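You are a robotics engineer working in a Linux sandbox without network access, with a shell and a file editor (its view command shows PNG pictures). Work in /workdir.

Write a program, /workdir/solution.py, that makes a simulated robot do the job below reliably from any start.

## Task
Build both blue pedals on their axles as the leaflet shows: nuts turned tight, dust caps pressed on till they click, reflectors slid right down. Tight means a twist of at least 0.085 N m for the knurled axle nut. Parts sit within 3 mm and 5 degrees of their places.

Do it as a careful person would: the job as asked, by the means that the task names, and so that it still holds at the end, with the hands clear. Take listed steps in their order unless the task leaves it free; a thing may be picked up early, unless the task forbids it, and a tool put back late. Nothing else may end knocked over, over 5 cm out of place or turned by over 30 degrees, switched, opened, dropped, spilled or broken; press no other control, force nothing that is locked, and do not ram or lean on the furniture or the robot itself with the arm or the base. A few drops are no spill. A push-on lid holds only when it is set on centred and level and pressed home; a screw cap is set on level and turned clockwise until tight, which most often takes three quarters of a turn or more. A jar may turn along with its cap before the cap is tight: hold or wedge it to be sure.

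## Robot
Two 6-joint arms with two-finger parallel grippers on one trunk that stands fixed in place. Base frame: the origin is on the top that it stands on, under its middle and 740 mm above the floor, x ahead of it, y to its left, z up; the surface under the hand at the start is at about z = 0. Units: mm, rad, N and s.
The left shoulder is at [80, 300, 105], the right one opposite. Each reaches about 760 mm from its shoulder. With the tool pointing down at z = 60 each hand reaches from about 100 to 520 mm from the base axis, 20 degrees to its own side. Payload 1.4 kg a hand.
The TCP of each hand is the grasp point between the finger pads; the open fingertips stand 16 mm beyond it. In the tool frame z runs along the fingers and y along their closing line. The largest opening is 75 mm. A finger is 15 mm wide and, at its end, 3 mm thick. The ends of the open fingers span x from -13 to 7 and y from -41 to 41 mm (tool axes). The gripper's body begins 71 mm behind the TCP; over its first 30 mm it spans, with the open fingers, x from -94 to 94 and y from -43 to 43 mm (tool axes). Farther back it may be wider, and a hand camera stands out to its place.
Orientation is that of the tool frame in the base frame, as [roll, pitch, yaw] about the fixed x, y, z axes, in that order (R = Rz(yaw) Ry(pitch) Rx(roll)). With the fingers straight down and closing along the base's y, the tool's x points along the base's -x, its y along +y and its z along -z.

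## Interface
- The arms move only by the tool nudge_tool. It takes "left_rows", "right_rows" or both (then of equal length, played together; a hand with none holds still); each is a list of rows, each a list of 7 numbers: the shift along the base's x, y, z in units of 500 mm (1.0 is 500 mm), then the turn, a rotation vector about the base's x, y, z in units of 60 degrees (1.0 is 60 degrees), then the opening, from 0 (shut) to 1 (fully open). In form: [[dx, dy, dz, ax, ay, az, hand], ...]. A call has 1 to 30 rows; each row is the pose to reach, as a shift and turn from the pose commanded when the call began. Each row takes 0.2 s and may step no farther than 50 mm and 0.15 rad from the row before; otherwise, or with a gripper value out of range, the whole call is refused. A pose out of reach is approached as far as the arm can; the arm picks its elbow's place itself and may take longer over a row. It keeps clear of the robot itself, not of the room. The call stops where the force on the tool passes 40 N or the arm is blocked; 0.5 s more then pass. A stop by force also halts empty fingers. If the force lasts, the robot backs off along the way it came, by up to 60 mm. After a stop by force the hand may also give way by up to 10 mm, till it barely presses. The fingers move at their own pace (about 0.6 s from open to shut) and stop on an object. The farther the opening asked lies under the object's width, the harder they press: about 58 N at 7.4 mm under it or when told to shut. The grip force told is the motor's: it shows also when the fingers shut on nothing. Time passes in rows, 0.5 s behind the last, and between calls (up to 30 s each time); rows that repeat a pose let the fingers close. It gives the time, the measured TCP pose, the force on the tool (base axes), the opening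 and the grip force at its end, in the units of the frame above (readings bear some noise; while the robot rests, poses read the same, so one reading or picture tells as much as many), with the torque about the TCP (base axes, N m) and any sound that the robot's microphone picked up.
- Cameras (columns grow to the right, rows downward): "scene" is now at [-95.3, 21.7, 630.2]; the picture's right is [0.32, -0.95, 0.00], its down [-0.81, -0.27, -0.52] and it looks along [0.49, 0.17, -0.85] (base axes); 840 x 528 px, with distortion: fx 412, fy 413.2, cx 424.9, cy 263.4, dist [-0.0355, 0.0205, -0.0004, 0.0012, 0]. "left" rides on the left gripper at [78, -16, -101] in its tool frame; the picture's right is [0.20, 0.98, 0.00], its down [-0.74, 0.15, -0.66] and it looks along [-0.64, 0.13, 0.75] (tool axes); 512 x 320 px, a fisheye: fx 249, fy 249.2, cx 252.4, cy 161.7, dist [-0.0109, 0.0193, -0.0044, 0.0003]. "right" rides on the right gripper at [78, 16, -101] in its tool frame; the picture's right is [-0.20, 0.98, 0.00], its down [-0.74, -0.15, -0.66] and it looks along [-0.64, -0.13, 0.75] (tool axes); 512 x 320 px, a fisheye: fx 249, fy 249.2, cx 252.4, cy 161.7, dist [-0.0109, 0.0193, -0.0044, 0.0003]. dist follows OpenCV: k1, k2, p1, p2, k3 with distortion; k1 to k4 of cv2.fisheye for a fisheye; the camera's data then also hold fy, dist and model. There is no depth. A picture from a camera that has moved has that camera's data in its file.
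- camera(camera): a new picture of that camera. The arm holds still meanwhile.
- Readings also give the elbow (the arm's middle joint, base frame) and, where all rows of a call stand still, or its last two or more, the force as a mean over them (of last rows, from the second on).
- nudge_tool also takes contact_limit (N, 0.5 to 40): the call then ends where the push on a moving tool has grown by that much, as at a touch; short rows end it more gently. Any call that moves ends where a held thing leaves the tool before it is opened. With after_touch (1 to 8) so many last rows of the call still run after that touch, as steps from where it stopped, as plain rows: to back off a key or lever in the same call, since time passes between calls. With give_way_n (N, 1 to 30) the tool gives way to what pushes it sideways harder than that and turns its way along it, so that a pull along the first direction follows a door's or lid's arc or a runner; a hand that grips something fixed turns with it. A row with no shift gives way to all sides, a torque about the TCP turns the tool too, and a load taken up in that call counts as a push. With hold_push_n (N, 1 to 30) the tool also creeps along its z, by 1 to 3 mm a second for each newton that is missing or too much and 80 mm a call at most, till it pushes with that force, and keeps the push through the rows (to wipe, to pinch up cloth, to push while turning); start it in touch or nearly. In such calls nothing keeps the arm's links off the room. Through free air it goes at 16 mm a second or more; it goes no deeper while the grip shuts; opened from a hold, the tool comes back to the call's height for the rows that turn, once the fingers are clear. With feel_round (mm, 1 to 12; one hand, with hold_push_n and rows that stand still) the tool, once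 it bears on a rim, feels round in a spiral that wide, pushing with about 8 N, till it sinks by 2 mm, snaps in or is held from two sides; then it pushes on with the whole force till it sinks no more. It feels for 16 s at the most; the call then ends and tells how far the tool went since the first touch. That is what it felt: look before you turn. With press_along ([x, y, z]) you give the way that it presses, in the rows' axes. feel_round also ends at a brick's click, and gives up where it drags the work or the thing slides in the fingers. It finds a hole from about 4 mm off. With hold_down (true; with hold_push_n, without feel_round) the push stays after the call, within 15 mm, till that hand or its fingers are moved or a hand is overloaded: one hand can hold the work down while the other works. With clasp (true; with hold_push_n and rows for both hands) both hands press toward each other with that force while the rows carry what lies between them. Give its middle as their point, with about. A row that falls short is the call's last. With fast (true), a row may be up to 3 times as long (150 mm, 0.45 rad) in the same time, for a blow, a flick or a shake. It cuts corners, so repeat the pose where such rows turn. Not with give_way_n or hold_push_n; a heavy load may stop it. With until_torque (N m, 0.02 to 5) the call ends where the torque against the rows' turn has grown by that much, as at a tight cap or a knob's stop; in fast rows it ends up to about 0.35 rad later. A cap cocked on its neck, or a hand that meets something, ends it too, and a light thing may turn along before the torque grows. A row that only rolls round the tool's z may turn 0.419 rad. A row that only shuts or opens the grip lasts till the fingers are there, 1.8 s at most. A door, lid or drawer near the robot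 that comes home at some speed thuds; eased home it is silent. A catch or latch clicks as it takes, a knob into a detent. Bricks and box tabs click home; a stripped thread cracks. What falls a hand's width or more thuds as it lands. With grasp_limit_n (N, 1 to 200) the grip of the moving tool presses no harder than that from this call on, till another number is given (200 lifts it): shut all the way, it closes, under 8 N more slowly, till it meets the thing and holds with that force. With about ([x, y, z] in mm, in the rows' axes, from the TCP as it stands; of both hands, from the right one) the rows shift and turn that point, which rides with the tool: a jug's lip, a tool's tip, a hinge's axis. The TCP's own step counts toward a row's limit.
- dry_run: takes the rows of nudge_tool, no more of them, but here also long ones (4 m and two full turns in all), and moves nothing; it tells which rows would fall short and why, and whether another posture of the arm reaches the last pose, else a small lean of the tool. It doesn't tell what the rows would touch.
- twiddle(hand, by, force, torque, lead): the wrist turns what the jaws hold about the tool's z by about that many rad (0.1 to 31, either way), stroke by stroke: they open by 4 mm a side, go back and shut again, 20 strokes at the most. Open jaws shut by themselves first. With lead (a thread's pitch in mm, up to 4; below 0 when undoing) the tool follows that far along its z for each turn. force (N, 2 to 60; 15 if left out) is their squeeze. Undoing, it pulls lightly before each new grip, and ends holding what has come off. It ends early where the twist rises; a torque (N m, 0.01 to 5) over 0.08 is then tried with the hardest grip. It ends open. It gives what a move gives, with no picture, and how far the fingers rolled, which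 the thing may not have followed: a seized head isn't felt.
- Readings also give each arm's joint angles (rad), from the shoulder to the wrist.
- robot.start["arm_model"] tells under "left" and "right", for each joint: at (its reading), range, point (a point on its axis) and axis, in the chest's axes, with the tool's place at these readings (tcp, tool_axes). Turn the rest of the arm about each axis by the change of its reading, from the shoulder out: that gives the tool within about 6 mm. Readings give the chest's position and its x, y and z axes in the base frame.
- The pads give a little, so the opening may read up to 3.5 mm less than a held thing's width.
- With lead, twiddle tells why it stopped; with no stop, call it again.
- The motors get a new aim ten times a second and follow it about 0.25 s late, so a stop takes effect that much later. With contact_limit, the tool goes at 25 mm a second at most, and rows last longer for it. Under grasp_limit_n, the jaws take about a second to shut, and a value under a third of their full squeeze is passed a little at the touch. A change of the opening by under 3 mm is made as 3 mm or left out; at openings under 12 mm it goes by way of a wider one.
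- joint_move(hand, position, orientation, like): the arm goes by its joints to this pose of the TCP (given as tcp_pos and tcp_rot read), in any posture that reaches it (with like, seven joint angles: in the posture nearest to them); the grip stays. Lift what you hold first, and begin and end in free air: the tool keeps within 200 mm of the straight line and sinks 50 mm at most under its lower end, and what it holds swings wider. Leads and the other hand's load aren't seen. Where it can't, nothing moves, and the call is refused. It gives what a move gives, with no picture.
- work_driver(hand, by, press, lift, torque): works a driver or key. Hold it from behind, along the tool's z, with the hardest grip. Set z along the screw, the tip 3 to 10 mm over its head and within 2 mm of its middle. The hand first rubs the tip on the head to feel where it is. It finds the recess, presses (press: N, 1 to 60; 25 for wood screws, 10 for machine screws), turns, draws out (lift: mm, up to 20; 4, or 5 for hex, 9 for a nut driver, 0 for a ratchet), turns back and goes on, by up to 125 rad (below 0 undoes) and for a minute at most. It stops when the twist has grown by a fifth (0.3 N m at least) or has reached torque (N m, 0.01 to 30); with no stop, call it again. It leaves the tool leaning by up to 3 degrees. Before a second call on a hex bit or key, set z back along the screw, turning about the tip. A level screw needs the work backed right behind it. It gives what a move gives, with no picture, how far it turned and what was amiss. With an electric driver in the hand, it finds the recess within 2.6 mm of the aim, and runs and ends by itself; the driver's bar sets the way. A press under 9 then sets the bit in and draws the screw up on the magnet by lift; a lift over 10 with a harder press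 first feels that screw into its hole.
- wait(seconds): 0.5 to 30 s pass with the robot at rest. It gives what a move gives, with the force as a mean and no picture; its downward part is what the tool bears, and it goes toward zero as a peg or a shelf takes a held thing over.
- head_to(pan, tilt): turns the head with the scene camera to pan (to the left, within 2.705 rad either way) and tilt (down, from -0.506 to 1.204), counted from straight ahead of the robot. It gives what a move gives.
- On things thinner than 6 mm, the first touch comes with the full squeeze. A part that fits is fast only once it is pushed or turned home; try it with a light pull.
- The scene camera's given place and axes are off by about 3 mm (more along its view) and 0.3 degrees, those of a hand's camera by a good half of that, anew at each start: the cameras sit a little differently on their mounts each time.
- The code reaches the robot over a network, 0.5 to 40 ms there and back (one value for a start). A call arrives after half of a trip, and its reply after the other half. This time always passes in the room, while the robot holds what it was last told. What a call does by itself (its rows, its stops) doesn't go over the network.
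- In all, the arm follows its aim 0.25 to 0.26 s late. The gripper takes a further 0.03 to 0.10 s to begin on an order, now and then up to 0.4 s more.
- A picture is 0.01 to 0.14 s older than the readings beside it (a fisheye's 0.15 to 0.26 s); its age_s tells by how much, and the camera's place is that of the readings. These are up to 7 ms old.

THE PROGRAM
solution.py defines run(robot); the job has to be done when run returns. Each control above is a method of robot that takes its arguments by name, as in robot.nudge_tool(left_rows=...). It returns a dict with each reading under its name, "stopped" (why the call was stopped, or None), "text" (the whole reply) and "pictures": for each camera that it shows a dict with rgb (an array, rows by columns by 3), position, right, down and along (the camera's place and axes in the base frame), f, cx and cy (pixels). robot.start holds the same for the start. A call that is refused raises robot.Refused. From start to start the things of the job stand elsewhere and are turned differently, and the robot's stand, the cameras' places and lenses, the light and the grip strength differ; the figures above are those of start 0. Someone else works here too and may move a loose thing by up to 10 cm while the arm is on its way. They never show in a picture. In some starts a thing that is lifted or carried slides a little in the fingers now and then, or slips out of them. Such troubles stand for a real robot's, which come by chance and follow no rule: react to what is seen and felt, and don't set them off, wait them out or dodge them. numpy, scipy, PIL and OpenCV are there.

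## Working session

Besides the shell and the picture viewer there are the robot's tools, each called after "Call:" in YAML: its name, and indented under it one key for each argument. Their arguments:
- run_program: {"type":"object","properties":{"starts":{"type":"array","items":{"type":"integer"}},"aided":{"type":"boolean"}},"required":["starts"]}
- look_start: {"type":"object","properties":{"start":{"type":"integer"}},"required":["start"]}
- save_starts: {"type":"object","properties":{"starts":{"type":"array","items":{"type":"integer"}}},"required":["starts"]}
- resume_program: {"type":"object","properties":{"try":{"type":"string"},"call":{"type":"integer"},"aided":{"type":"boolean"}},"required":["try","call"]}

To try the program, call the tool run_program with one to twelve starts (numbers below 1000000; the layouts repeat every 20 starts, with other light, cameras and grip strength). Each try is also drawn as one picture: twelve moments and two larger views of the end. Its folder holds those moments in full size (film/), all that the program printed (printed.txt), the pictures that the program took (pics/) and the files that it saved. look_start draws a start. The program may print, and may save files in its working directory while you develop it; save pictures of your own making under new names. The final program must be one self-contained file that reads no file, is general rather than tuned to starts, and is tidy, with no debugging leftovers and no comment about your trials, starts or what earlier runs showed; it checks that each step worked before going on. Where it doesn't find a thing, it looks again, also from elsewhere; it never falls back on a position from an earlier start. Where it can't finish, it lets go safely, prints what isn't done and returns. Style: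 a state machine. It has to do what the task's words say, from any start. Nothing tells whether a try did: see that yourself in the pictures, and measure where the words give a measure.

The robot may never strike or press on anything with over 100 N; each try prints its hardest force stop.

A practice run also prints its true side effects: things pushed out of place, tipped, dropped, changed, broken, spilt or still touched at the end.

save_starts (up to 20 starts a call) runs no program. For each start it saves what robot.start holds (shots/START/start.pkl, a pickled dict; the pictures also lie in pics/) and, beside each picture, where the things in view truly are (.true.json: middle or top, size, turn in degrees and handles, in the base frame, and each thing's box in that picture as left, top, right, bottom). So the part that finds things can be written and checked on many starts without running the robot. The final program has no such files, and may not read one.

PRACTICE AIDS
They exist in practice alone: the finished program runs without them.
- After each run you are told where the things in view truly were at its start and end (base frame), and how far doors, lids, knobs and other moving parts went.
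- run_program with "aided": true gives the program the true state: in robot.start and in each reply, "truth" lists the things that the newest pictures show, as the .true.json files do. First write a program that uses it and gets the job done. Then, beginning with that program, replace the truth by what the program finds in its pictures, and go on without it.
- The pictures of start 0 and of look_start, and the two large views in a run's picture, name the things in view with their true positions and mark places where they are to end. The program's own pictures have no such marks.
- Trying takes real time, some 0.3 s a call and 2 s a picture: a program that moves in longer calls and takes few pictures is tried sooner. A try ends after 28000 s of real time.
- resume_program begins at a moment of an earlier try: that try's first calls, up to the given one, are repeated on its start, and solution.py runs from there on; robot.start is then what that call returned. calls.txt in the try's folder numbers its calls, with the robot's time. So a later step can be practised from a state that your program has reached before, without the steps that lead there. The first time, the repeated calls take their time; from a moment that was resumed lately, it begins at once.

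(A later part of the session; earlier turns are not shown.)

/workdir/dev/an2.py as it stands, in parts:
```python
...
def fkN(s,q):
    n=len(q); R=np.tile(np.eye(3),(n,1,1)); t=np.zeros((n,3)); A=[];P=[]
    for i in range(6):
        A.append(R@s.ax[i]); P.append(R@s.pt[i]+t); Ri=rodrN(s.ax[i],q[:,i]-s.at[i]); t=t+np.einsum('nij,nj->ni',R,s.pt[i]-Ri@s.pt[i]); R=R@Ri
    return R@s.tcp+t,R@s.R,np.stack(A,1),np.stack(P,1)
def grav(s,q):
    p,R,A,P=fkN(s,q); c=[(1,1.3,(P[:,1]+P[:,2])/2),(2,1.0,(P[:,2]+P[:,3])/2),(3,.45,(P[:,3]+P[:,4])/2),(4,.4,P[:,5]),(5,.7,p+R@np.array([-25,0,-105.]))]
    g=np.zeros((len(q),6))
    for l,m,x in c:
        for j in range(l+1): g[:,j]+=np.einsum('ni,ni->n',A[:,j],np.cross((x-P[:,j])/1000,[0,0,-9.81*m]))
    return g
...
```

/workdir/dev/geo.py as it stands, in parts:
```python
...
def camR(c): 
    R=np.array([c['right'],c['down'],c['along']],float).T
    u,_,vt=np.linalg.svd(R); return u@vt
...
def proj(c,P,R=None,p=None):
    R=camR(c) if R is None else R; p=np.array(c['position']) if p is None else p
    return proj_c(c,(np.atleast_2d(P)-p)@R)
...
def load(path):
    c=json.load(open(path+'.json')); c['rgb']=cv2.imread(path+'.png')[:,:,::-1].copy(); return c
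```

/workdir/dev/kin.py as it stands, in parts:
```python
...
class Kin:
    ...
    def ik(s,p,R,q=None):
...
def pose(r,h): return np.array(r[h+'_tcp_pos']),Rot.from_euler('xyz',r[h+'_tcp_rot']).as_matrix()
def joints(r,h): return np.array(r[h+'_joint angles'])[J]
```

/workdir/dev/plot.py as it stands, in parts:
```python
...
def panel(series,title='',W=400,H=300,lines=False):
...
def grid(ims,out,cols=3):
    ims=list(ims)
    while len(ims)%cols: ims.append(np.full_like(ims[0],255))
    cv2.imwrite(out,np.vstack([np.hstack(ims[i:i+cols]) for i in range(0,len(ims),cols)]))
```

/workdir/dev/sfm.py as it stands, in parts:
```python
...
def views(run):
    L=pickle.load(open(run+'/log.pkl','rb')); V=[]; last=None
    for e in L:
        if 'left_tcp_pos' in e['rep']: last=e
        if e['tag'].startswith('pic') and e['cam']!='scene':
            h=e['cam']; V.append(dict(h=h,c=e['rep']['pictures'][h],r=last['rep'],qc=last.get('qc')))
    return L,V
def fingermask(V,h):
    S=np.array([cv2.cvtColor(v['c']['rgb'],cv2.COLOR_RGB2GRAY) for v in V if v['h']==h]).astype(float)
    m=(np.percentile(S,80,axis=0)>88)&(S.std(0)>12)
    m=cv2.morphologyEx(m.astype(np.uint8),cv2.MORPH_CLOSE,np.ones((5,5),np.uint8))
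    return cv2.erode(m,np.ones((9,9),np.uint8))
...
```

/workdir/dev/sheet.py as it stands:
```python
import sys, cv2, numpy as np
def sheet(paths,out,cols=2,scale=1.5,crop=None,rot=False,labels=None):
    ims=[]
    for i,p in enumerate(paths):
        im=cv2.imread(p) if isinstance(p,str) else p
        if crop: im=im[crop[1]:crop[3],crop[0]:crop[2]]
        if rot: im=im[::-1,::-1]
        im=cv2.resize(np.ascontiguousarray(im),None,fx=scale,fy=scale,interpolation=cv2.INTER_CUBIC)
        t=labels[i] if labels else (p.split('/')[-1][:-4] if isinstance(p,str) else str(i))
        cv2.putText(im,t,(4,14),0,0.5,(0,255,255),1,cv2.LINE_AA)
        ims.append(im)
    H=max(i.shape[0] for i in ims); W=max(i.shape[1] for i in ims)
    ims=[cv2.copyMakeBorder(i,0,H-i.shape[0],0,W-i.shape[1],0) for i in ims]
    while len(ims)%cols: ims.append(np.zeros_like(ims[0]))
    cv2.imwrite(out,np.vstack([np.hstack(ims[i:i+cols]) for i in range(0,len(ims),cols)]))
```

View /workdir/v/a.png

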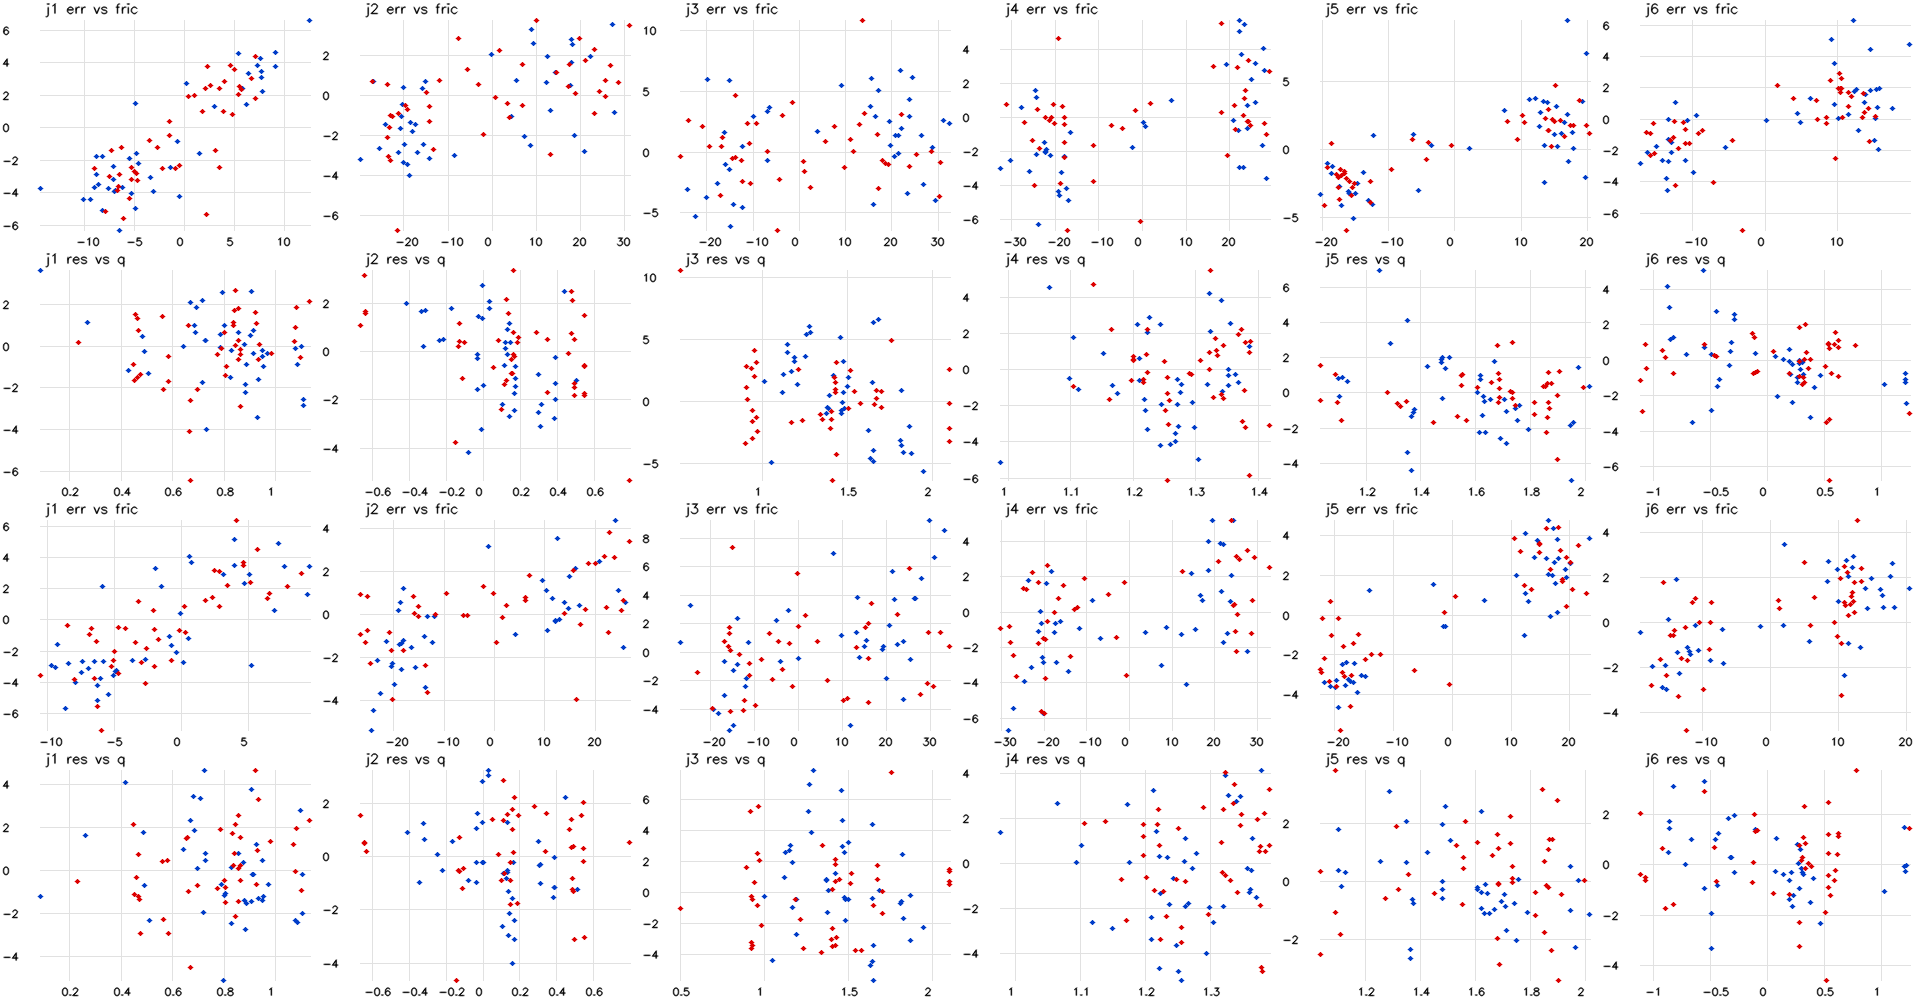

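```bash
cd /workdir; python3 -c "
import sys; sys.path.insert(0,'dev')
from sfm import *
from plot import *
ims=[]
for run in ('runs/006_start0','runs/006_start7'):
    R,p,X,cnt,good=pickle.load(open(run+'/ba2.pkl','rb'))
    G=X[good&(X[:,2]<25)&(X[:,2]>-10)&(X[:,0]<560)&(X[:,0]>100)&(np.abs(X[:,1])<450)]
    ims+= [panel([(G[:,0],G[:,2])],'x-z',W=900,H=450),panel([(G[:,1],G[:,2])],'y-z',W=900,H=450)]
grid(ims,'v/a.png',2)
for i in range(0,20):
    s=pickle.load(open(f'shots/{i}/start.pkl','rb')); o=[]
    for h in ('left','right'):
        tp,tR=pose(s,h); c=s['pictures'][h]; o+=[tR.T@(c['position']-tp),tR.T@c['along']*57.3]
    print(i,*o,c['f'],c['cx'],c['cy'],s['pictures']['left']['f'],s['arm_model']['left']['point'][0],s['chest position'])
"
```

```text
0 [  77.67  -16.57 -102.44] [-36.74   7.54  43.31] [ 78.27  16.   -99.79] [-36.8   -7.73  43.24] 249.0 252.4 161.7 249.0 [60.0, 300.0, -40.9] [-0.0, 0.1, 105.2]
1 [  77.8   -17.1  -102.38] [-36.84   7.79  43.19] [ 78.2   15.45 -99.92] [-36.85  -7.57  43.22] 249.0 252.4 161.7 249.0 [60.0, 300.0, -40.9] [-0.1, 0.2, 104.8]
2 [  77.62  -16.71 -102.22] [-36.86   7.52  43.23] [ 78.23  15.79 -99.73] [-36.89  -7.76  43.16] 249.0 252.4 161.7 249.0 [60.0, 300.0, -40.9] [-0.1, -0.1, 104.9]
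3 [  77.69  -16.5  -102.29] [-36.82   7.62  43.24] [ 78.16  15.34 -99.59] [-36.83  -7.67  43.22] 249.0 252.4 161.7 249.0 [60.0, 300.0, -40.9] [-0.1, -0.0, 105.0]
4 [  77.73  -16.23 -102.26] [-36.91   7.63  43.16] [ 78.25  15.28 -99.71] [-36.91  -7.56  43.17] 249.0 252.4 161.7 249.0 [60.0, 300.0, -40.9] [0.1, -0.1, 104.9]
5 [  77.47  -16.39 -102.2 ] [-36.91   7.65  43.16] [ 78.36  15.54 -99.88] [-36.92  -7.57  43.16] 249.0 252.4 161.7 249.0 [60.0, 300.0, -40.9] [0.1, -0.0, 105.0]
6 [  77.55  -16.48 -102.37] [-36.78   7.57  43.28] [ 78.4   15.65 -99.7 ] [-36.85  -7.69  43.2 ] 249.0 252.4 161.7 249.0 [60.0, 300.0, -40.9] [0.1, 0.1, 104.9]
7 [  77.59  -16.5  -102.24] [-36.91   7.63  43.16] [ 78.31  15.47 -99.73] [-36.87  -7.61  43.19] 249.0 252.4 161.7 249.0 [60.0, 300.0, -40.9] [0.0, -0.1, 105.0]
8 [  77.83  -16.63 -102.38] [-36.87   7.59  43.2 ] [ 78.29  15.34 -99.76] [-36.9   -7.63  43.17] 249.0 252.4 161.7 249.0 [60.0, 300.0, -40.9] [0.1, 0.0, 105.0]
9 [  77.47  -16.77 -102.38] [-36.87   7.58  43.2 ] [ 78.31  15.37 -99.62] [-36.88  -7.64  43.19] 249.0 252.4 161.7 249.0 [60.0, 300.0, -40.9] [0.1, 0.3, 105.1]
10 [  77.72  -16.44 -102.42] [-36.82   7.51  43.25] [ 78.15  15.54 -99.76] [-36.77  -7.72  43.26] 249.0 252.4 161.7 249.0 [60.0, 300.0, -40.9] [-0.1, 0.1, 105.0]
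11 [  77.72  -17.14 -102.29] [-36.8    7.61  43.26] [ 78.36  15.58 -99.9 ] [-36.79  -7.74  43.24] 249.0 252.4 161.7 249.0 [60.0, 300.0, -40.9] [-0.2, 0.1, 105.0]
12 [  77.72  -16.82 -102.27] [-36.94   7.64  43.13] [ 78.4   15.85 -99.66] [-36.89  -7.64  43.17] 249.0 252.4 161.7 249.0 [60.0, 300.0, -40.9] [-0.2, 0.0, 105.1]
13 [  77.61  -16.69 -102.25] [-36.85   7.65  43.21] [ 78.11  15.67 -99.71] [-36.82  -7.64  43.24] 249.0 252.4 161.7 249.0 [60.0, 300.0, -40.9] [-0.1, 0.0, 105.0]
14 [  78.11  -16.99 -102.41] [-36.9    7.68  43.16] [ 78.19  15.74 -99.68] [-36.87  -7.61  43.2 ] 249.0 252.4 161.7 249.0 [60.0, 300.0, -40.9] [0.1, 0.1, 104.9]
15 [  77.83  -16.48 -102.17] [-36.82   7.58  43.24] [ 78.35  15.43 -99.67] [-36.78  -7.66  43.26] 249.0 252.4 161.7 249.0 [60.0, 300.0, -40.9] [0.0, 0.0, 105.0]
16 [  77.61  -16.79 -102.37] [-36.87   7.69  43.19] [ 78.43  15.49 -99.64] [-36.87  -7.57  43.2 ] 249.0 252.4 161.7 249.0 [60.0, 300.0, -40.9] [0.1, -0.0, 105.1]
17 [  77.86  -16.88 -102.07] [-36.82   7.61  43.24] [ 78.5   15.75 -99.53] [-36.86  -7.64  43.19] 249.0 252.4 161.7 249.0 [60.0, 300.0, -40.9] [0.0, -0.0, 105.1]
18 [  77.82  -16.74 -102.23] [-36.86   7.55  43.22] [ 78.21  15.68 -99.88] [-36.83  -7.72  43.21] 249.0 252.4 161.7 249.0 [60.0, 300.0, -40.9] [-0.0, -0.1, 105.0]
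19 [  77.86  -16.89 -102.24] [-36.84   7.7   43.2 ] [ 78.19  15.44 -99.54] [-36.86  -7.64  43.2 ] 249.0 252.4 161.7 249.0 [60.0, 300.0, -40.9] [-0.1, 0.1, 105.0]
```

View /workdir/v/a.png

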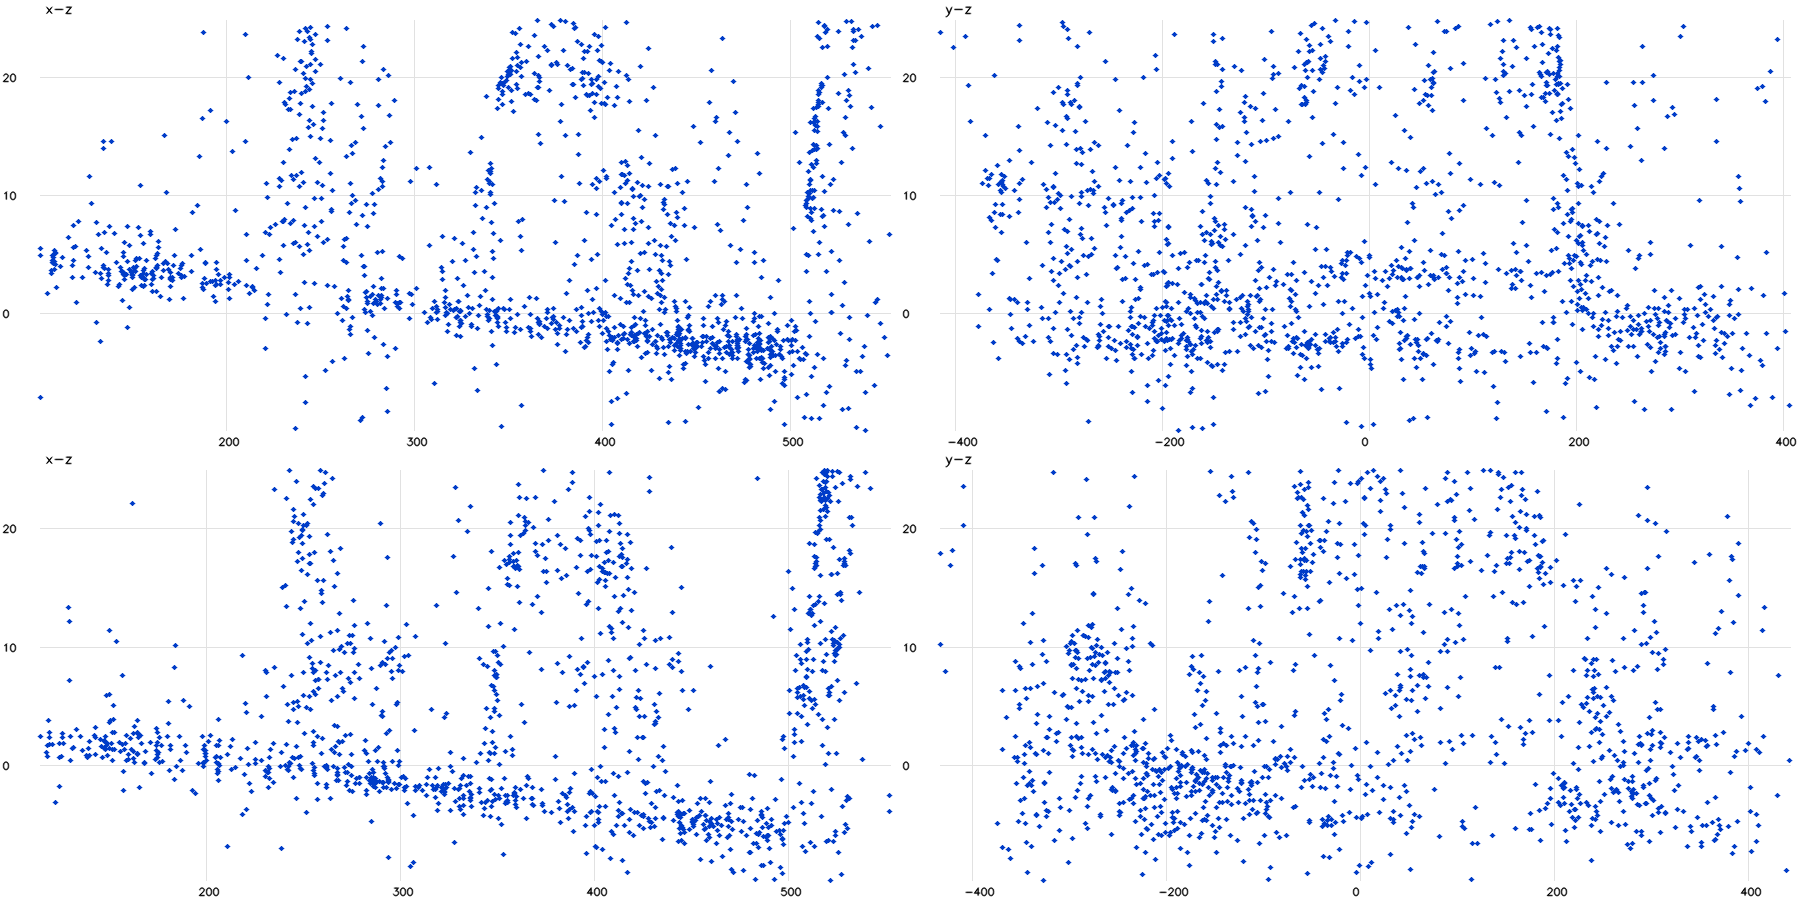

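```bash
cd /workdir; cat > dev/ortho.py <<'EOF'
from sfm import *
from sheet import sheet
class O:
    def __init__(s,run,f='ba.pkl'):
        s.L,s.V=views(run); s.R,s.p,s.X,s.cnt,s.good=pickle.load(open(run+'/'+f,'rb')); s.M={h:fingermask(s.V,h) for h in('left','right')}
    def plane(s,o,a,b,W,H,res=0.15,sel=None,nmax=25,grid=0,med=False):
        o,a,b=map(lambda v:np.array(v,float),(o,a,b))
        A,B=np.meshgrid(np.arange(-W/2,W/2,res),np.arange(-H/2,H/2,res)); P=o+A.reshape(-1,1)*a+B.reshape(-1,1)*b
        n=np.cross(b,a); sc=[]
        for i,v in enumerate(s.V):
            d=s.p[i]-o; uv=proj(v['c'],o,s.R[i],s.p[i])[0]; r=np.linalg.norm(d)
            if 0<uv[0]<511 and 0<uv[1]<319 and s.M[v['h']][int(uv[1]),int(uv[0])] and d@n>0 and (sel is None or sel(d/r)): sc.append((-(d@n/r)/r,i))
        acc=[]
        for _,i in sorted(sc)[:nmax]:
            v=s.V[i]; uv=proj(v['c'],P,s.R[i],s.p[i]).reshape(*A.shape,2).astype(np.float32)
            im=cv2.remap(v['c']['rgb'],uv[...,0],uv[...,1],cv2.INTER_LANCZOS4).astype(np.float32); m=cv2.remap(s.M[v['h']],uv[...,0],uv[...,1],cv2.INTER_NEAREST)
            im[m==0]=np.nan; acc.append(im)
        im=np.nan_to_num((np.nanmedian if med else np.nanmean)(acc,0)); im=np.clip(im*1.3,0,255).astype(np.uint8)[:,:,::-1].copy()
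        if grid:
            for t in np.arange(-400,400,grid):
                u=int((t+W/2)/res); v=int((t+H/2)/res)
                cv2.line(im,(u,im.shape[0]-8),(u,im.shape[0]),(0,255,0),1); cv2.line(im,(0,v),(8,v),(0,255,0),1)
                cv2.putText(im,f'{t:g}',(u-8,im.shape[0]-11),0,0.35,(0,255,0),1); cv2.putText(im,f'{-t:g}',(10,v+4),0,0.35,(0,255,0),1)
        return im
    def top(s,x,y,z,W,H,yaw=0,**k):
        c,n=np.cos(np.radians(yaw)),np.sin(np.radians(yaw)); return s.plane((x,y,z),(n,-c,0),(-c,-n,0),W,H,**k)
EOF
python3 -W ignore -c "
import sys; sys.path.insert(0,'dev')
from ortho import *
o=O('runs/006_start0'); ims=[];lab=[]
for n,x,y,z in (('red',256,127,21),('green',256,182,20),('red',254,-93,21),('green',253,-148,20),('nut',448,201,11),('nut',427,-150,11),('cap',286,262,21),('cap',476,-131,21),('body',258,-205,78),('refl',255,35,69)):
    ims.append(o.top(x,y,z,56,56,grid=5)); lab.append(f'{n} {x} {y}')
sheet(ims,'v/a.png',5,1,labels=lab)
"
```

```text
(no output)
```

View /workdir/v/a.png

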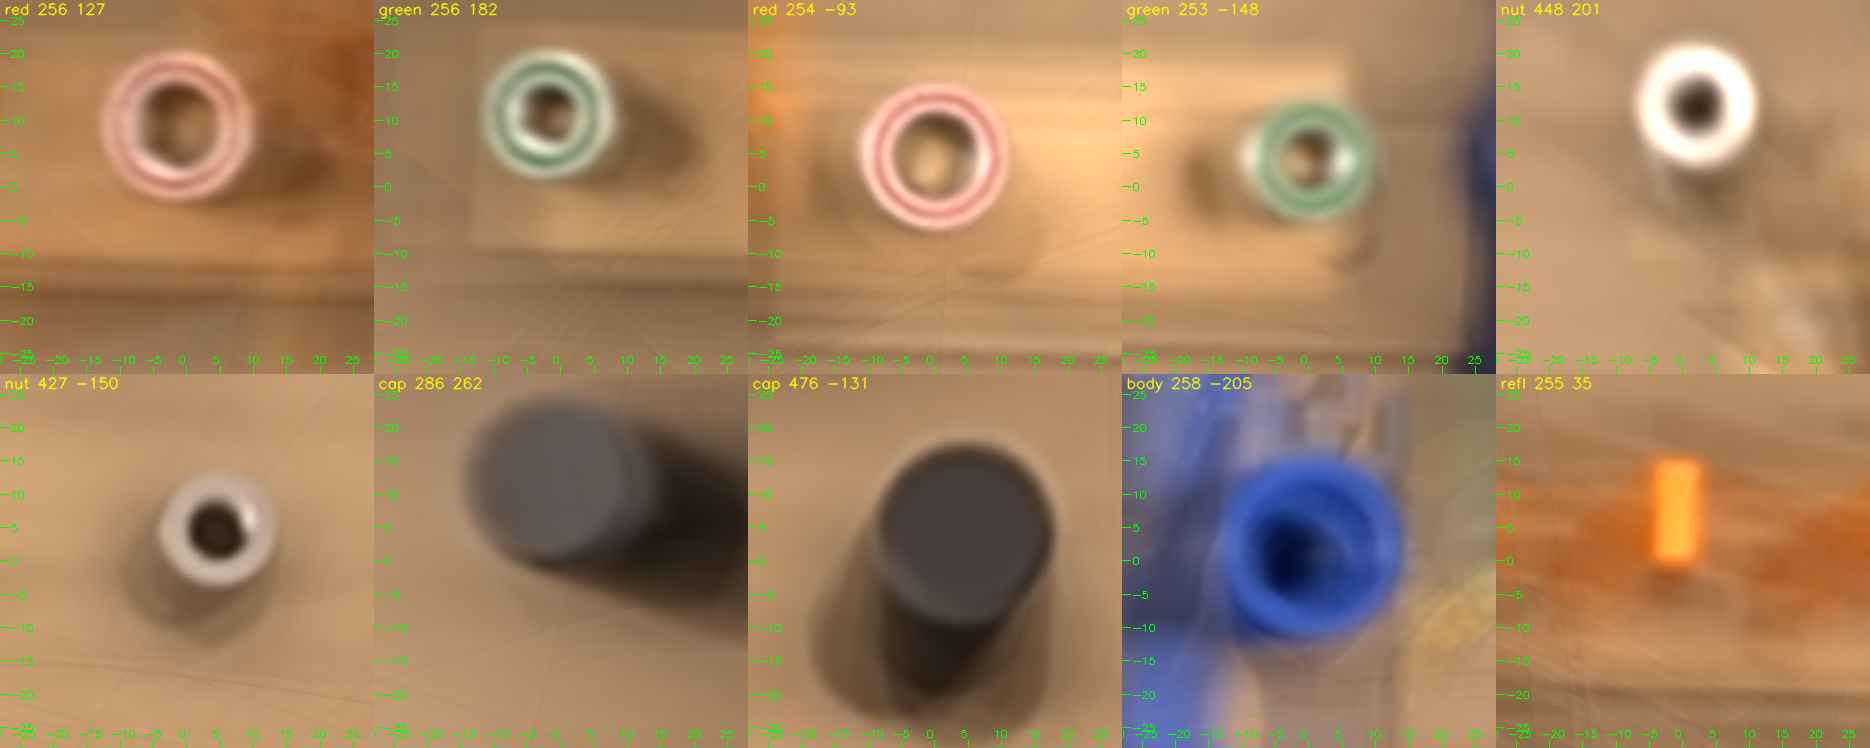

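```bash
cd /workdir; export OMP_NUM_THREADS=1 OPENBLAS_NUM_THREADS=1; cat > dev/gauge.py <<'EOF'
from sfm import *
def gauge(run,T,off):
    T=np.array(T,float); off=np.array(off,float); B=T+np.c_[off[:,1],-off[:,0]]
    b=B[:,0]+1j*B[:,1]; t=T[:,0]+1j*T[:,1]; c=np.linalg.lstsq(np.c_[b,np.ones(len(b))],t,rcond=None)[0]
    print('scale',abs(c[0])-1,'rot',np.degrees(np.angle(c[0])),'res',np.abs(c[0]*b+c[1]-t))
    R,p,X,cnt,good=pickle.load(open(run+'/ba.pkl','rb')); G=Rot.from_euler('z',np.angle(c[0])).as_matrix()
    f=lambda P:abs(c[0])*P@G.T+[c[1].real,c[1].imag,0]
    pickle.dump((G@R,f(p),f(X),cnt,good),open(run+'/ba3.pkl','wb'))
if __name__=='__main__':
    gauge('runs/006_start0',[(256,127),(256,182),(254,-93),(253,-148),(448,201),(427,-150),(286,262),(476,-131),(258,-205),(255,35)],
      [(-1.2,9.2),(-1.8,10.6),(.2,4.5),(.3,3.8),(2.5,12),(4.7,4.7),(-1,12),(5,4.7),(1,1.8),(-.7,7.2)])
EOF
python3 dev/gauge.py
cat > dev/an3.py <<'EOF'
from an2 import *
import copy
def load(run):
    L,V=views(run); R,p,X,cnt,good=pickle.load(open(run+'/ba3.pkl','rb')); D={}
    for h in('left','right'):
        k=Kin(L[0]['rep'],h); I=[i for i,v in enumerate(V) if v['h']==h and cnt[i]>200]
        P=[pose(V[i]['r'],h) for i in I]; q=np.array([k.ik(*P[n],joints(V[i]['r'],h)) for n,i in enumerate(I)])
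        Rc=Rot.from_matrix([P[n][1].T@camR(V[i]['c']) for n,i in enumerate(I)]).mean().as_matrix(); pc=np.mean([P[n][1].T@(V[i]['c']['position']-P[n][0]) for n,i in enumerate(I)],0)
        D[h]=dict(k=k,I=I,q=q,f=q-np.array([V[i]['qc'] for i in I]),g=grav(k,q),Rc=Rc,pc=pc,R=R[I],p=p[I])
    return D
def fit(d,blocks):
    names=[];pri=[]
    for n,p in blocks.items(): names+=[n]*len(p); pri+=list(p)
    names=np.array(names); pri=np.array(pri,float)
    def pred(x):
        g=lambda n,k=6: x[names==n] if n in blocks else np.zeros(k)
        k=copy.copy(d['k']); l=g('len',4)
        k.pt=k.pt.copy(); 
        for i,(a,b) in enumerate(((1,2),(2,3),(3,4),(5,6))):
            u=(d['k'].pt[b] if b<6 else d['k'].tcp)-d['k'].pt[a]; u=u/np.linalg.norm(u)*l[i]; k.pt[b:]+=u; k.tcp=k.tcp+u
        q=d['q']+g('off')*1e-3+d['g']*g('flex')*1e-3+d['f']*g('play')+(d['q']-d['k'].at)*g('gain')*1e-3; tp,tR,A,P=fkN(k,q)
        b=g('base'); Rb=Rot.from_rotvec(b[:3]*1e-3).as_matrix()
        tp=(tp-k.pt[0])@Rb.T+k.pt[0]+b[3:]; tR=Rb@tR
        lean=Rot.from_rotvec(A[:,1]*(g('lean',2)[0]+g('lean',2)[1]*d['g'][:,1:2])*1e-3).as_matrix()
        tp=np.einsum('nij,nj->ni',lean,tp-k.pt[0])+k.pt[0]; tR=lean@tR
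        m=g('mount'); Rt=d['R']@(Rot.from_rotvec(m[:3]*1e-3).as_matrix()@d['Rc']).T; pt=d['p']-Rt@(d['pc']+m[3:])
        return pt-tp,Rot.from_matrix(Rt@tR.transpose(0,2,1)).as_rotvec()
    res=lambda x:np.r_[pred(x)[0].ravel()/0.4,pred(x)[1].ravel()/0.0015,x/pri]
    s=least_squares(res,np.zeros(len(pri)),x_scale=pri,loss='soft_l1'); ep,er=pred(s.x)
    print('cost %.0f'%s.cost,np.sqrt((ep**2).mean(0)).round(2).tolist(),np.degrees(np.sqrt((er**2).mean(0))).round(2).tolist(),*[f'{n} {s.x[names==n]*(100 if n=="play" else 1)}' for n in blocks])
if __name__=='__main__':
    D=load(sys.argv[1]); b=dict(off=[60]*6,flex=[10]*6,play=[.5]*6,mount=[3]*3+[1.7]*3)
    for h in D:
        for ex in ({},dict(base=[20]*3+[10]*3),dict(len=[5]*4),dict(gain=[20]*6),dict(lean=[20,5]),dict(mount=[30]*3+[20]*3),dict(base=[20]*3+[10]*3,len=[5]*4,gain=[20]*6,lean=[20,5])):
            fit(D[h],{**b,**ex})
EOF
python3 dev/an3.py runs/006_start0
```

```text
scale -0.006338021118465154 rot 1.2183930028520116 res [0.07 0.38 0.02 0.51 0.02 0.59 0.44 0.39 0.33 0.12]
cost 287 [0.76, 1.31, 1.12] [0.21, 0.15, 0.12] off [-22.   24.4   7.7  43.6 -13.3 -14.8] flex [ 0.   0.4 -6.6 18.9  0.8 -1.1] play [50.9  8.6  4.1  4.5 11.3 12.6] mount [ 5.4 -0.3 -0.3  0.4  1.1  7.4]
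cost 70 [0.29, 0.29, 0.37] [0.06, 0.08, 0.08] off [ -8.9  11.1 -32.8  59.7 -29.7   1.4] flex [ 0.   0.7  3.3  2.   6.3 -1. ] play [43.6  6.   2.6  5.4 13.1 10.4] mount [ 0.3 -1.  -0.4 -0.2  1.4  4.8] base [  5.5 -17.6   1.   10.8   1.7  -5.3]
cost 253 [0.43, 1.3, 1.16] [0.18, 0.12, 0.12] off [-21.6   7.1  50.   39.2 -13.1 -14.2] flex [  0.    1.4 -11.1  15.    1.   -1.2] play [49.6  6.1  1.9  8.  11.5 13.1] mount [ 5.7 -0.3 -0.3 -1.2  1.3  2.5] len [-3.8  7.4 -5.7  6.2]
cost 260 [0.46, 1.33, 0.99] [0.2, 0.14, 0.13] off [-19.9  15.6 -19.4  36.1 -12.7 -14.3] flex [  0.    0.6   1.1  16.8 -11.5  -1.4] play [47.5  7.4  2.4  7.3 11.  11.6] mount [ 5.8  0.6 -0.4 -0.4  1.2  5.5] gain [ -2.1 -13.7 -14.3  14.2  -2.5  -1.4]
cost 257 [0.46, 1.3, 1.03] [0.18, 0.12, 0.12] off [ -21.9 -139.2    6.2   56.4  -13.   -14.6] flex [-0.  11.5 -6.7 16.8 -0.2 -1.2] play [50.   7.6  2.4  8.  11.7 12.6] mount [ 5.8 -0.6 -0.4  0.9  1.2  8.3] lean [148.4 -10. ]
cost 282 [0.76, 1.3, 1.12] [0.21, 0.15, 0.12] off [-22.   25.1   4.4  45.2 -13.3 -12.1] flex [-0.   0.4 -6.3 19.1  1.8 -1.1] play [50.8  8.5  4.   4.6 11.4 12.6] mount [ 5.4 -0.4  2.3  0.6  1.4  7.8]
cost 59 [0.27, 0.25, 0.32] [0.06, 0.07, 0.07] off [ -4.3  26.9  -9.1  52.6 -30.1   2.5] flex [ 0.  -0.5  0.2 -1.4 -6.3 -0.3] play [43.8  6.5  3.   4.4 12.2  9. ] mount [-0.2 -1.5 -0.4 -1.6  1.4  0.9] base [  5.5 -18.1   5.2  11.6   1.7  -5.6] len [ 1.3  0.2 -2.2  5. ] gain [ 1.  -1.5 -3.3 -8.  -6.4 -1. ] lean [-11.7   0.8]
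cost 355 [1.01, 1.5, 1.25] [0.23, 0.11, 0.14] off [-15.7   6.6 -18.    0.1 -27.  -69.6] flex [ -0.    0.6   8.   -3.9 -41.5   0.9] play [61.   8.3  6.7  5.  14.7  7.2] mount [-4.5  4.  -0.6 -4.   1.3 -5.6]
cost 62 [0.36, 0.34, 0.27] [0.05, 0.05, 0.08] off [ -9.6   7.5  -0.6  28.6 -41.7 -60.2] flex [ 0.   0.8  1.6  4.3 -0.3 -0.1] play [49.1  6.6  2.2  3.8 14.1 10.4] mount [-1.6 -0.4 -0.7 -1.4  2.5 -0.7] base [ -1.4 -20.5  -1.    9.9  -1.   -2.2]
cost 292 [0.77, 1.29, 1.14] [0.24, 0.08, 0.12] off [-17.5  -7.8   0.1  11.5 -26.6 -71. ] flex [ -0.    1.    4.6   2.1 -21.3   0.8] play [57.8  6.8  4.4  5.2 13.3  8.1] mount [-5.6  0.7 -0.6 -0.4  2.1  1.4] len [-0.5  8.3 -4.3  0.3]
cost 326 [0.89, 1.31, 1.18] [0.22, 0.12, 0.15] off [-13.5  28.  -53.4 -12.1 -26.8 -69.8] flex [ 0.  -2.3 15.7 -2.4 -5.1  1.2] play [53.6  6.9  5.5  5.7 14.9  5.3] mount [-6.6 15.6 -0.6 -3.2  1.5 -7.2] gain [-3.2 20.  -2.4 12.7 32.6 -7.5]
cost 301 [0.67, 1.42, 0.99] [0.23, 0.09, 0.13] off [ -17.2 -175.3  -47.1   37.3  -26.6  -70.8] flex [ -0.    2.9   8.4   0.1 -27.5   0.8] play [57.   8.3  4.2  5.3 13.3  8.2] mount [-5.4  1.6 -0.6 -1.3  2.  -0.4] lean [169.1  -1.9]
cost 350 [1.02, 1.5, 1.23] [0.23, 0.11, 0.14] off [-15.6   5.8 -12.6  -2.3 -26.9 -62.5] flex [  0.    0.6   7.5  -3.8 -45.3   0.9] play [61.1  8.3  6.8  5.1 14.9  7.2] mount [-4.7  4.5 -7.7 -4.   0.5 -6. ]
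cost 58 [0.33, 0.32, 0.25] [0.05, 0.05, 0.08] off [-11.6   7.6 -11.9  33.7 -41.6 -60.3] flex [ 0.   2.1  2.4  5.2 -2.1 -0.2] play [50.9  6.1  2.1  3.6 14.6 10.1] mount [-1.6 -0.3 -0.7 -1.1  2.5  0.2] base [ -1.6 -20.1  -0.2   9.8  -1.   -1.8] len [-0.8 -0.1  1.1 -0.8] gain [ 1.7  8.7  4.6 -0.  -0.1 -0. ] lean [ 5.4 -1.7]
```

```bash
cd /workdir; python3 -W ignore -c "
import sys; sys.path.insert(0,'dev')
from ortho import *
o=O('runs/006_start0','ba3.pkl'); ims=[];lab=[]
for z in (18,):
    ims.append(o.top(385,65,z,280,80,grid=10,nmax=30)); lab.append(f'jig {z}')
ims.append(o.plane((385,65,70),(0,-1,0),(0,0,-1),280,140,grid=10,nmax=30,med=True)); lab.append('jig mid plane, centre z 70')
cv2.imwrite('v/a.png',np.vstack(ims))
ims=[o.top(255,17,z,390,56,yaw=-0.5,grid=10,res=0.21) for z in (4,24,69)]
ims.append(o.plane((238,17,35),(0,-1,0),(0,0,-1),390,80,grid=10,res=0.21))
cv2.imwrite('v/b.png',np.vstack(ims))
"
```

```text
bash:  1772 Killed                     python3 -W ignore -c "
import sys; sys.path.insert(0,'dev')
from ortho import *
o=O('runs/006_start0','ba3.pkl'); ims=[];lab=[]
for z in (18,):
    ims.append(o.top(385,65,z,280,80,grid=10,nmax=30)); lab.append(f'jig {z}')
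ims.append(o.plane((385,65,70),(0,-1,0),(0,0,-1),280,140,grid=10,nmax=30,med=True)); lab.append('jig mid plane, centre z 70')
cv2.imwrite('v/a.png',np.vstack(ims))
ims=[o.top(255,17,z,390,56,yaw=-0.5,grid=10,res=0.21) for z in (4,24,69)]
ims.append(o.plane((238,17,35),(0,-1,0),(0,0,-1),390,80,grid=10,res=0.21))
cv2.imwrite('v/b.png',np.vstack(ims))
"
```

View /workdir/v/a.png

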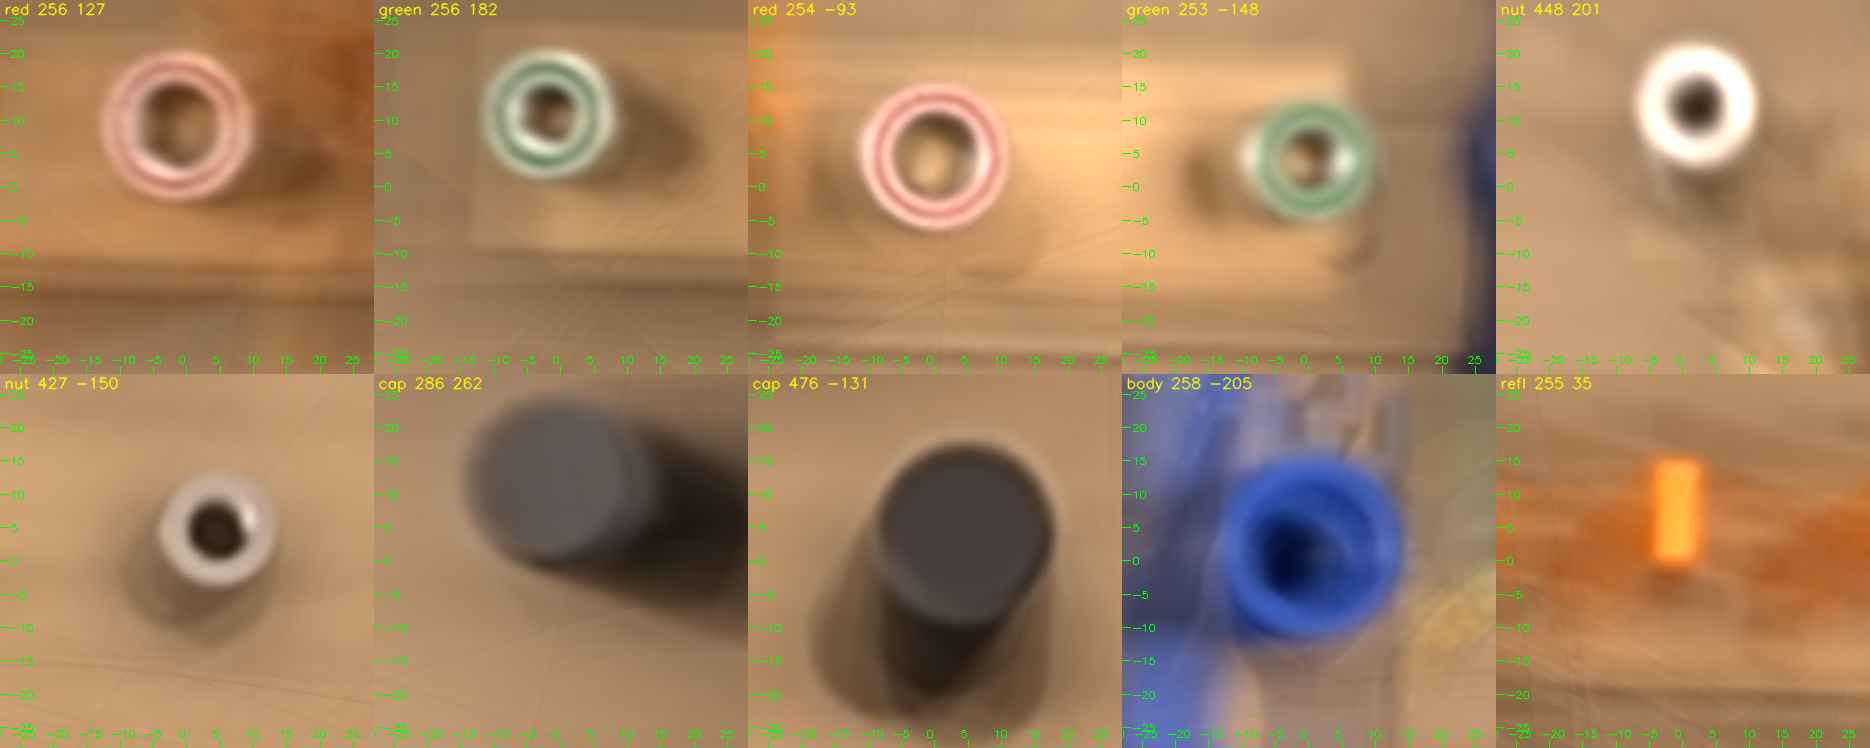

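View /workdir/v/b.png

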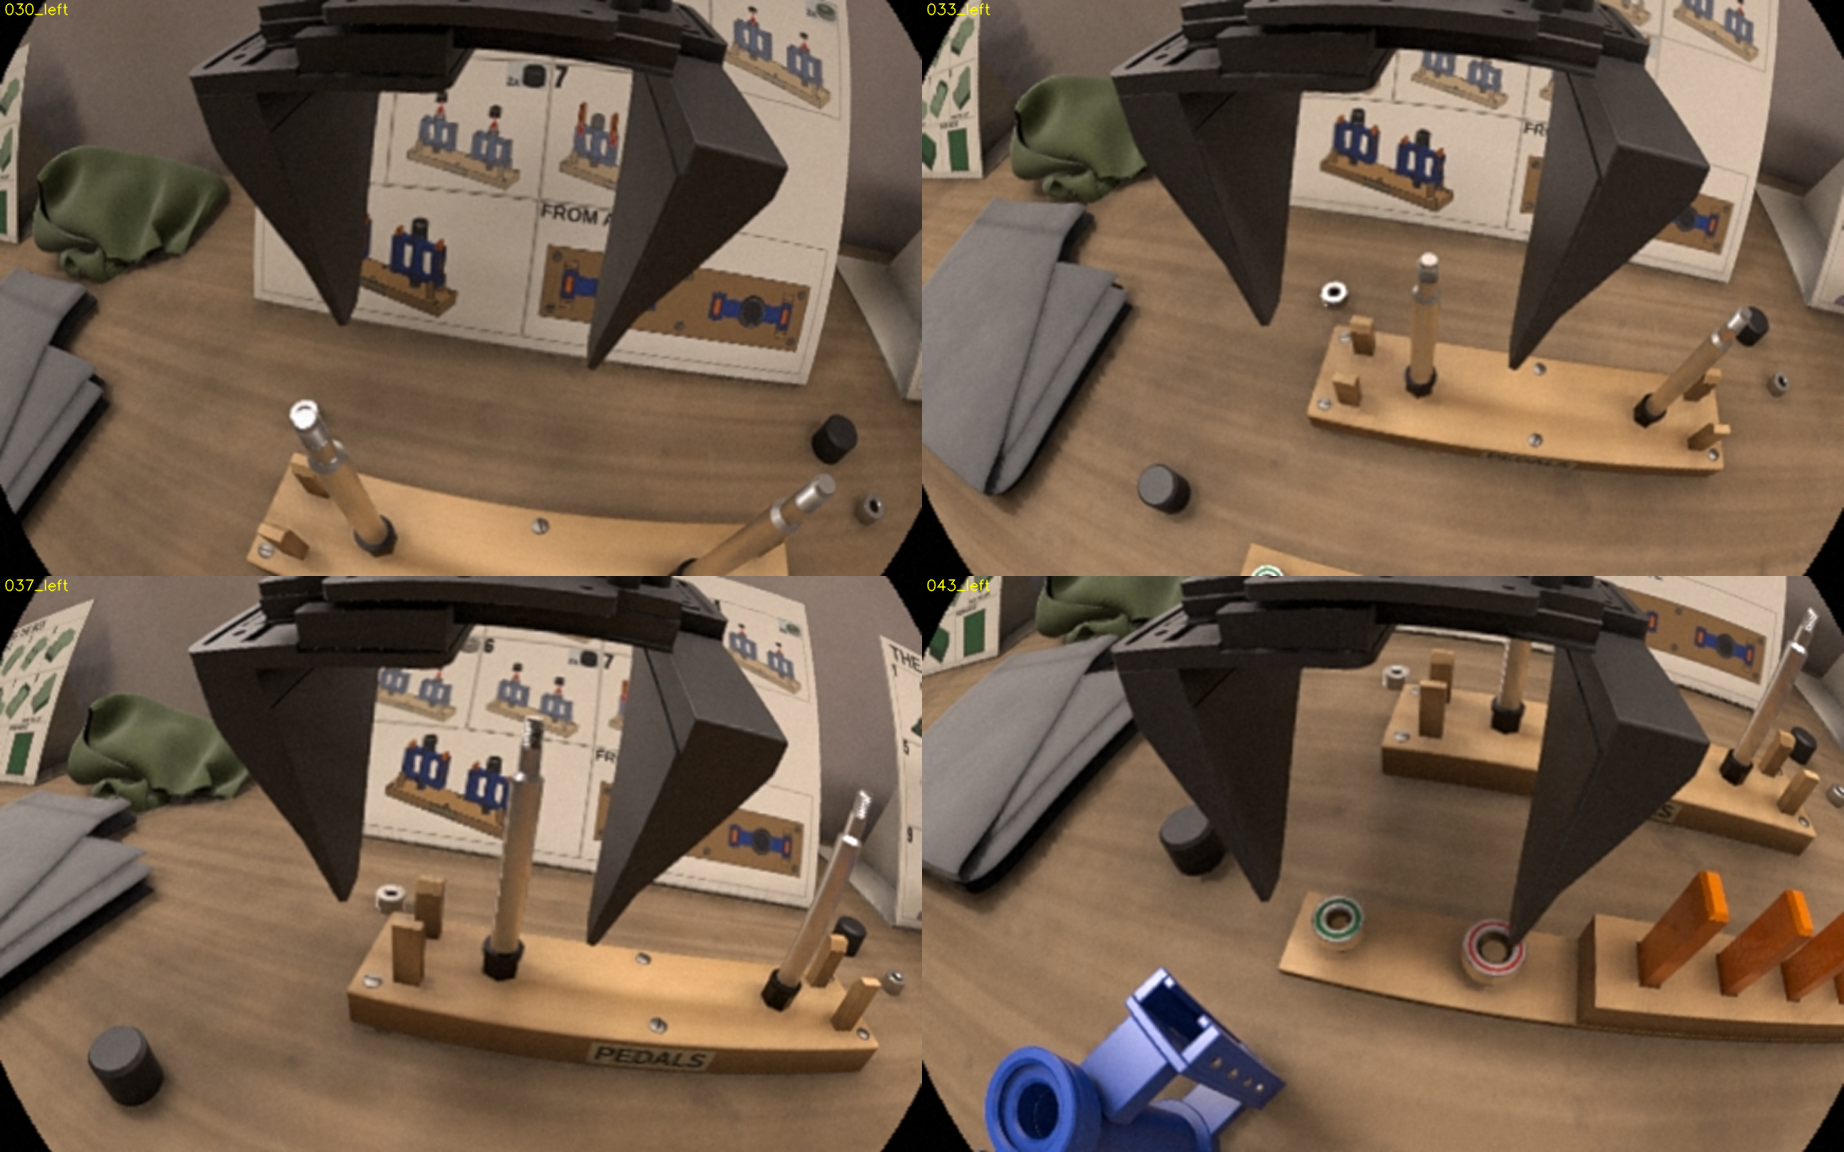

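```bash
cd /workdir; python3 - <<'EOF'
s=open('dev/ortho.py').read()
s=s.replace("acc=[]","acc=0;den=1e-6").replace("im[m==0]=np.nan; acc.append(im)","acc=acc+im*m[...,None]; den=den+m[...,None]").replace("im=np.nan_to_num((np.nanmedian if med else np.nanmean)(acc,0));","im=acc/den;")
open('dev/ortho.py','w').write(s)
EOF
python3 -W ignore -c "
import sys; sys.path.insert(0,'dev')
from ortho import *
o=O('runs/006_start0','ba3.pkl'); ims=[];lab=[]
ims.append(o.top(385,65,18,280,80,grid=10,nmax=20))
ims.append(o.plane((385,65,70),(0,-1,0),(0,0,-1),280,140,grid=10,nmax=20))
cv2.imwrite('v/a.png',np.vstack(ims))
ims=[o.top(255,17,z,390,56,yaw=-0.5,grid=10,res=0.21) for z in (4,24,69)]
ims.append(o.plane((238,17,35),(0,-1,0),(0,0,-1),390,80,grid=10,res=0.21))
cv2.imwrite('v/b.png',np.vstack(ims))
"
```

```text
(no output)
```

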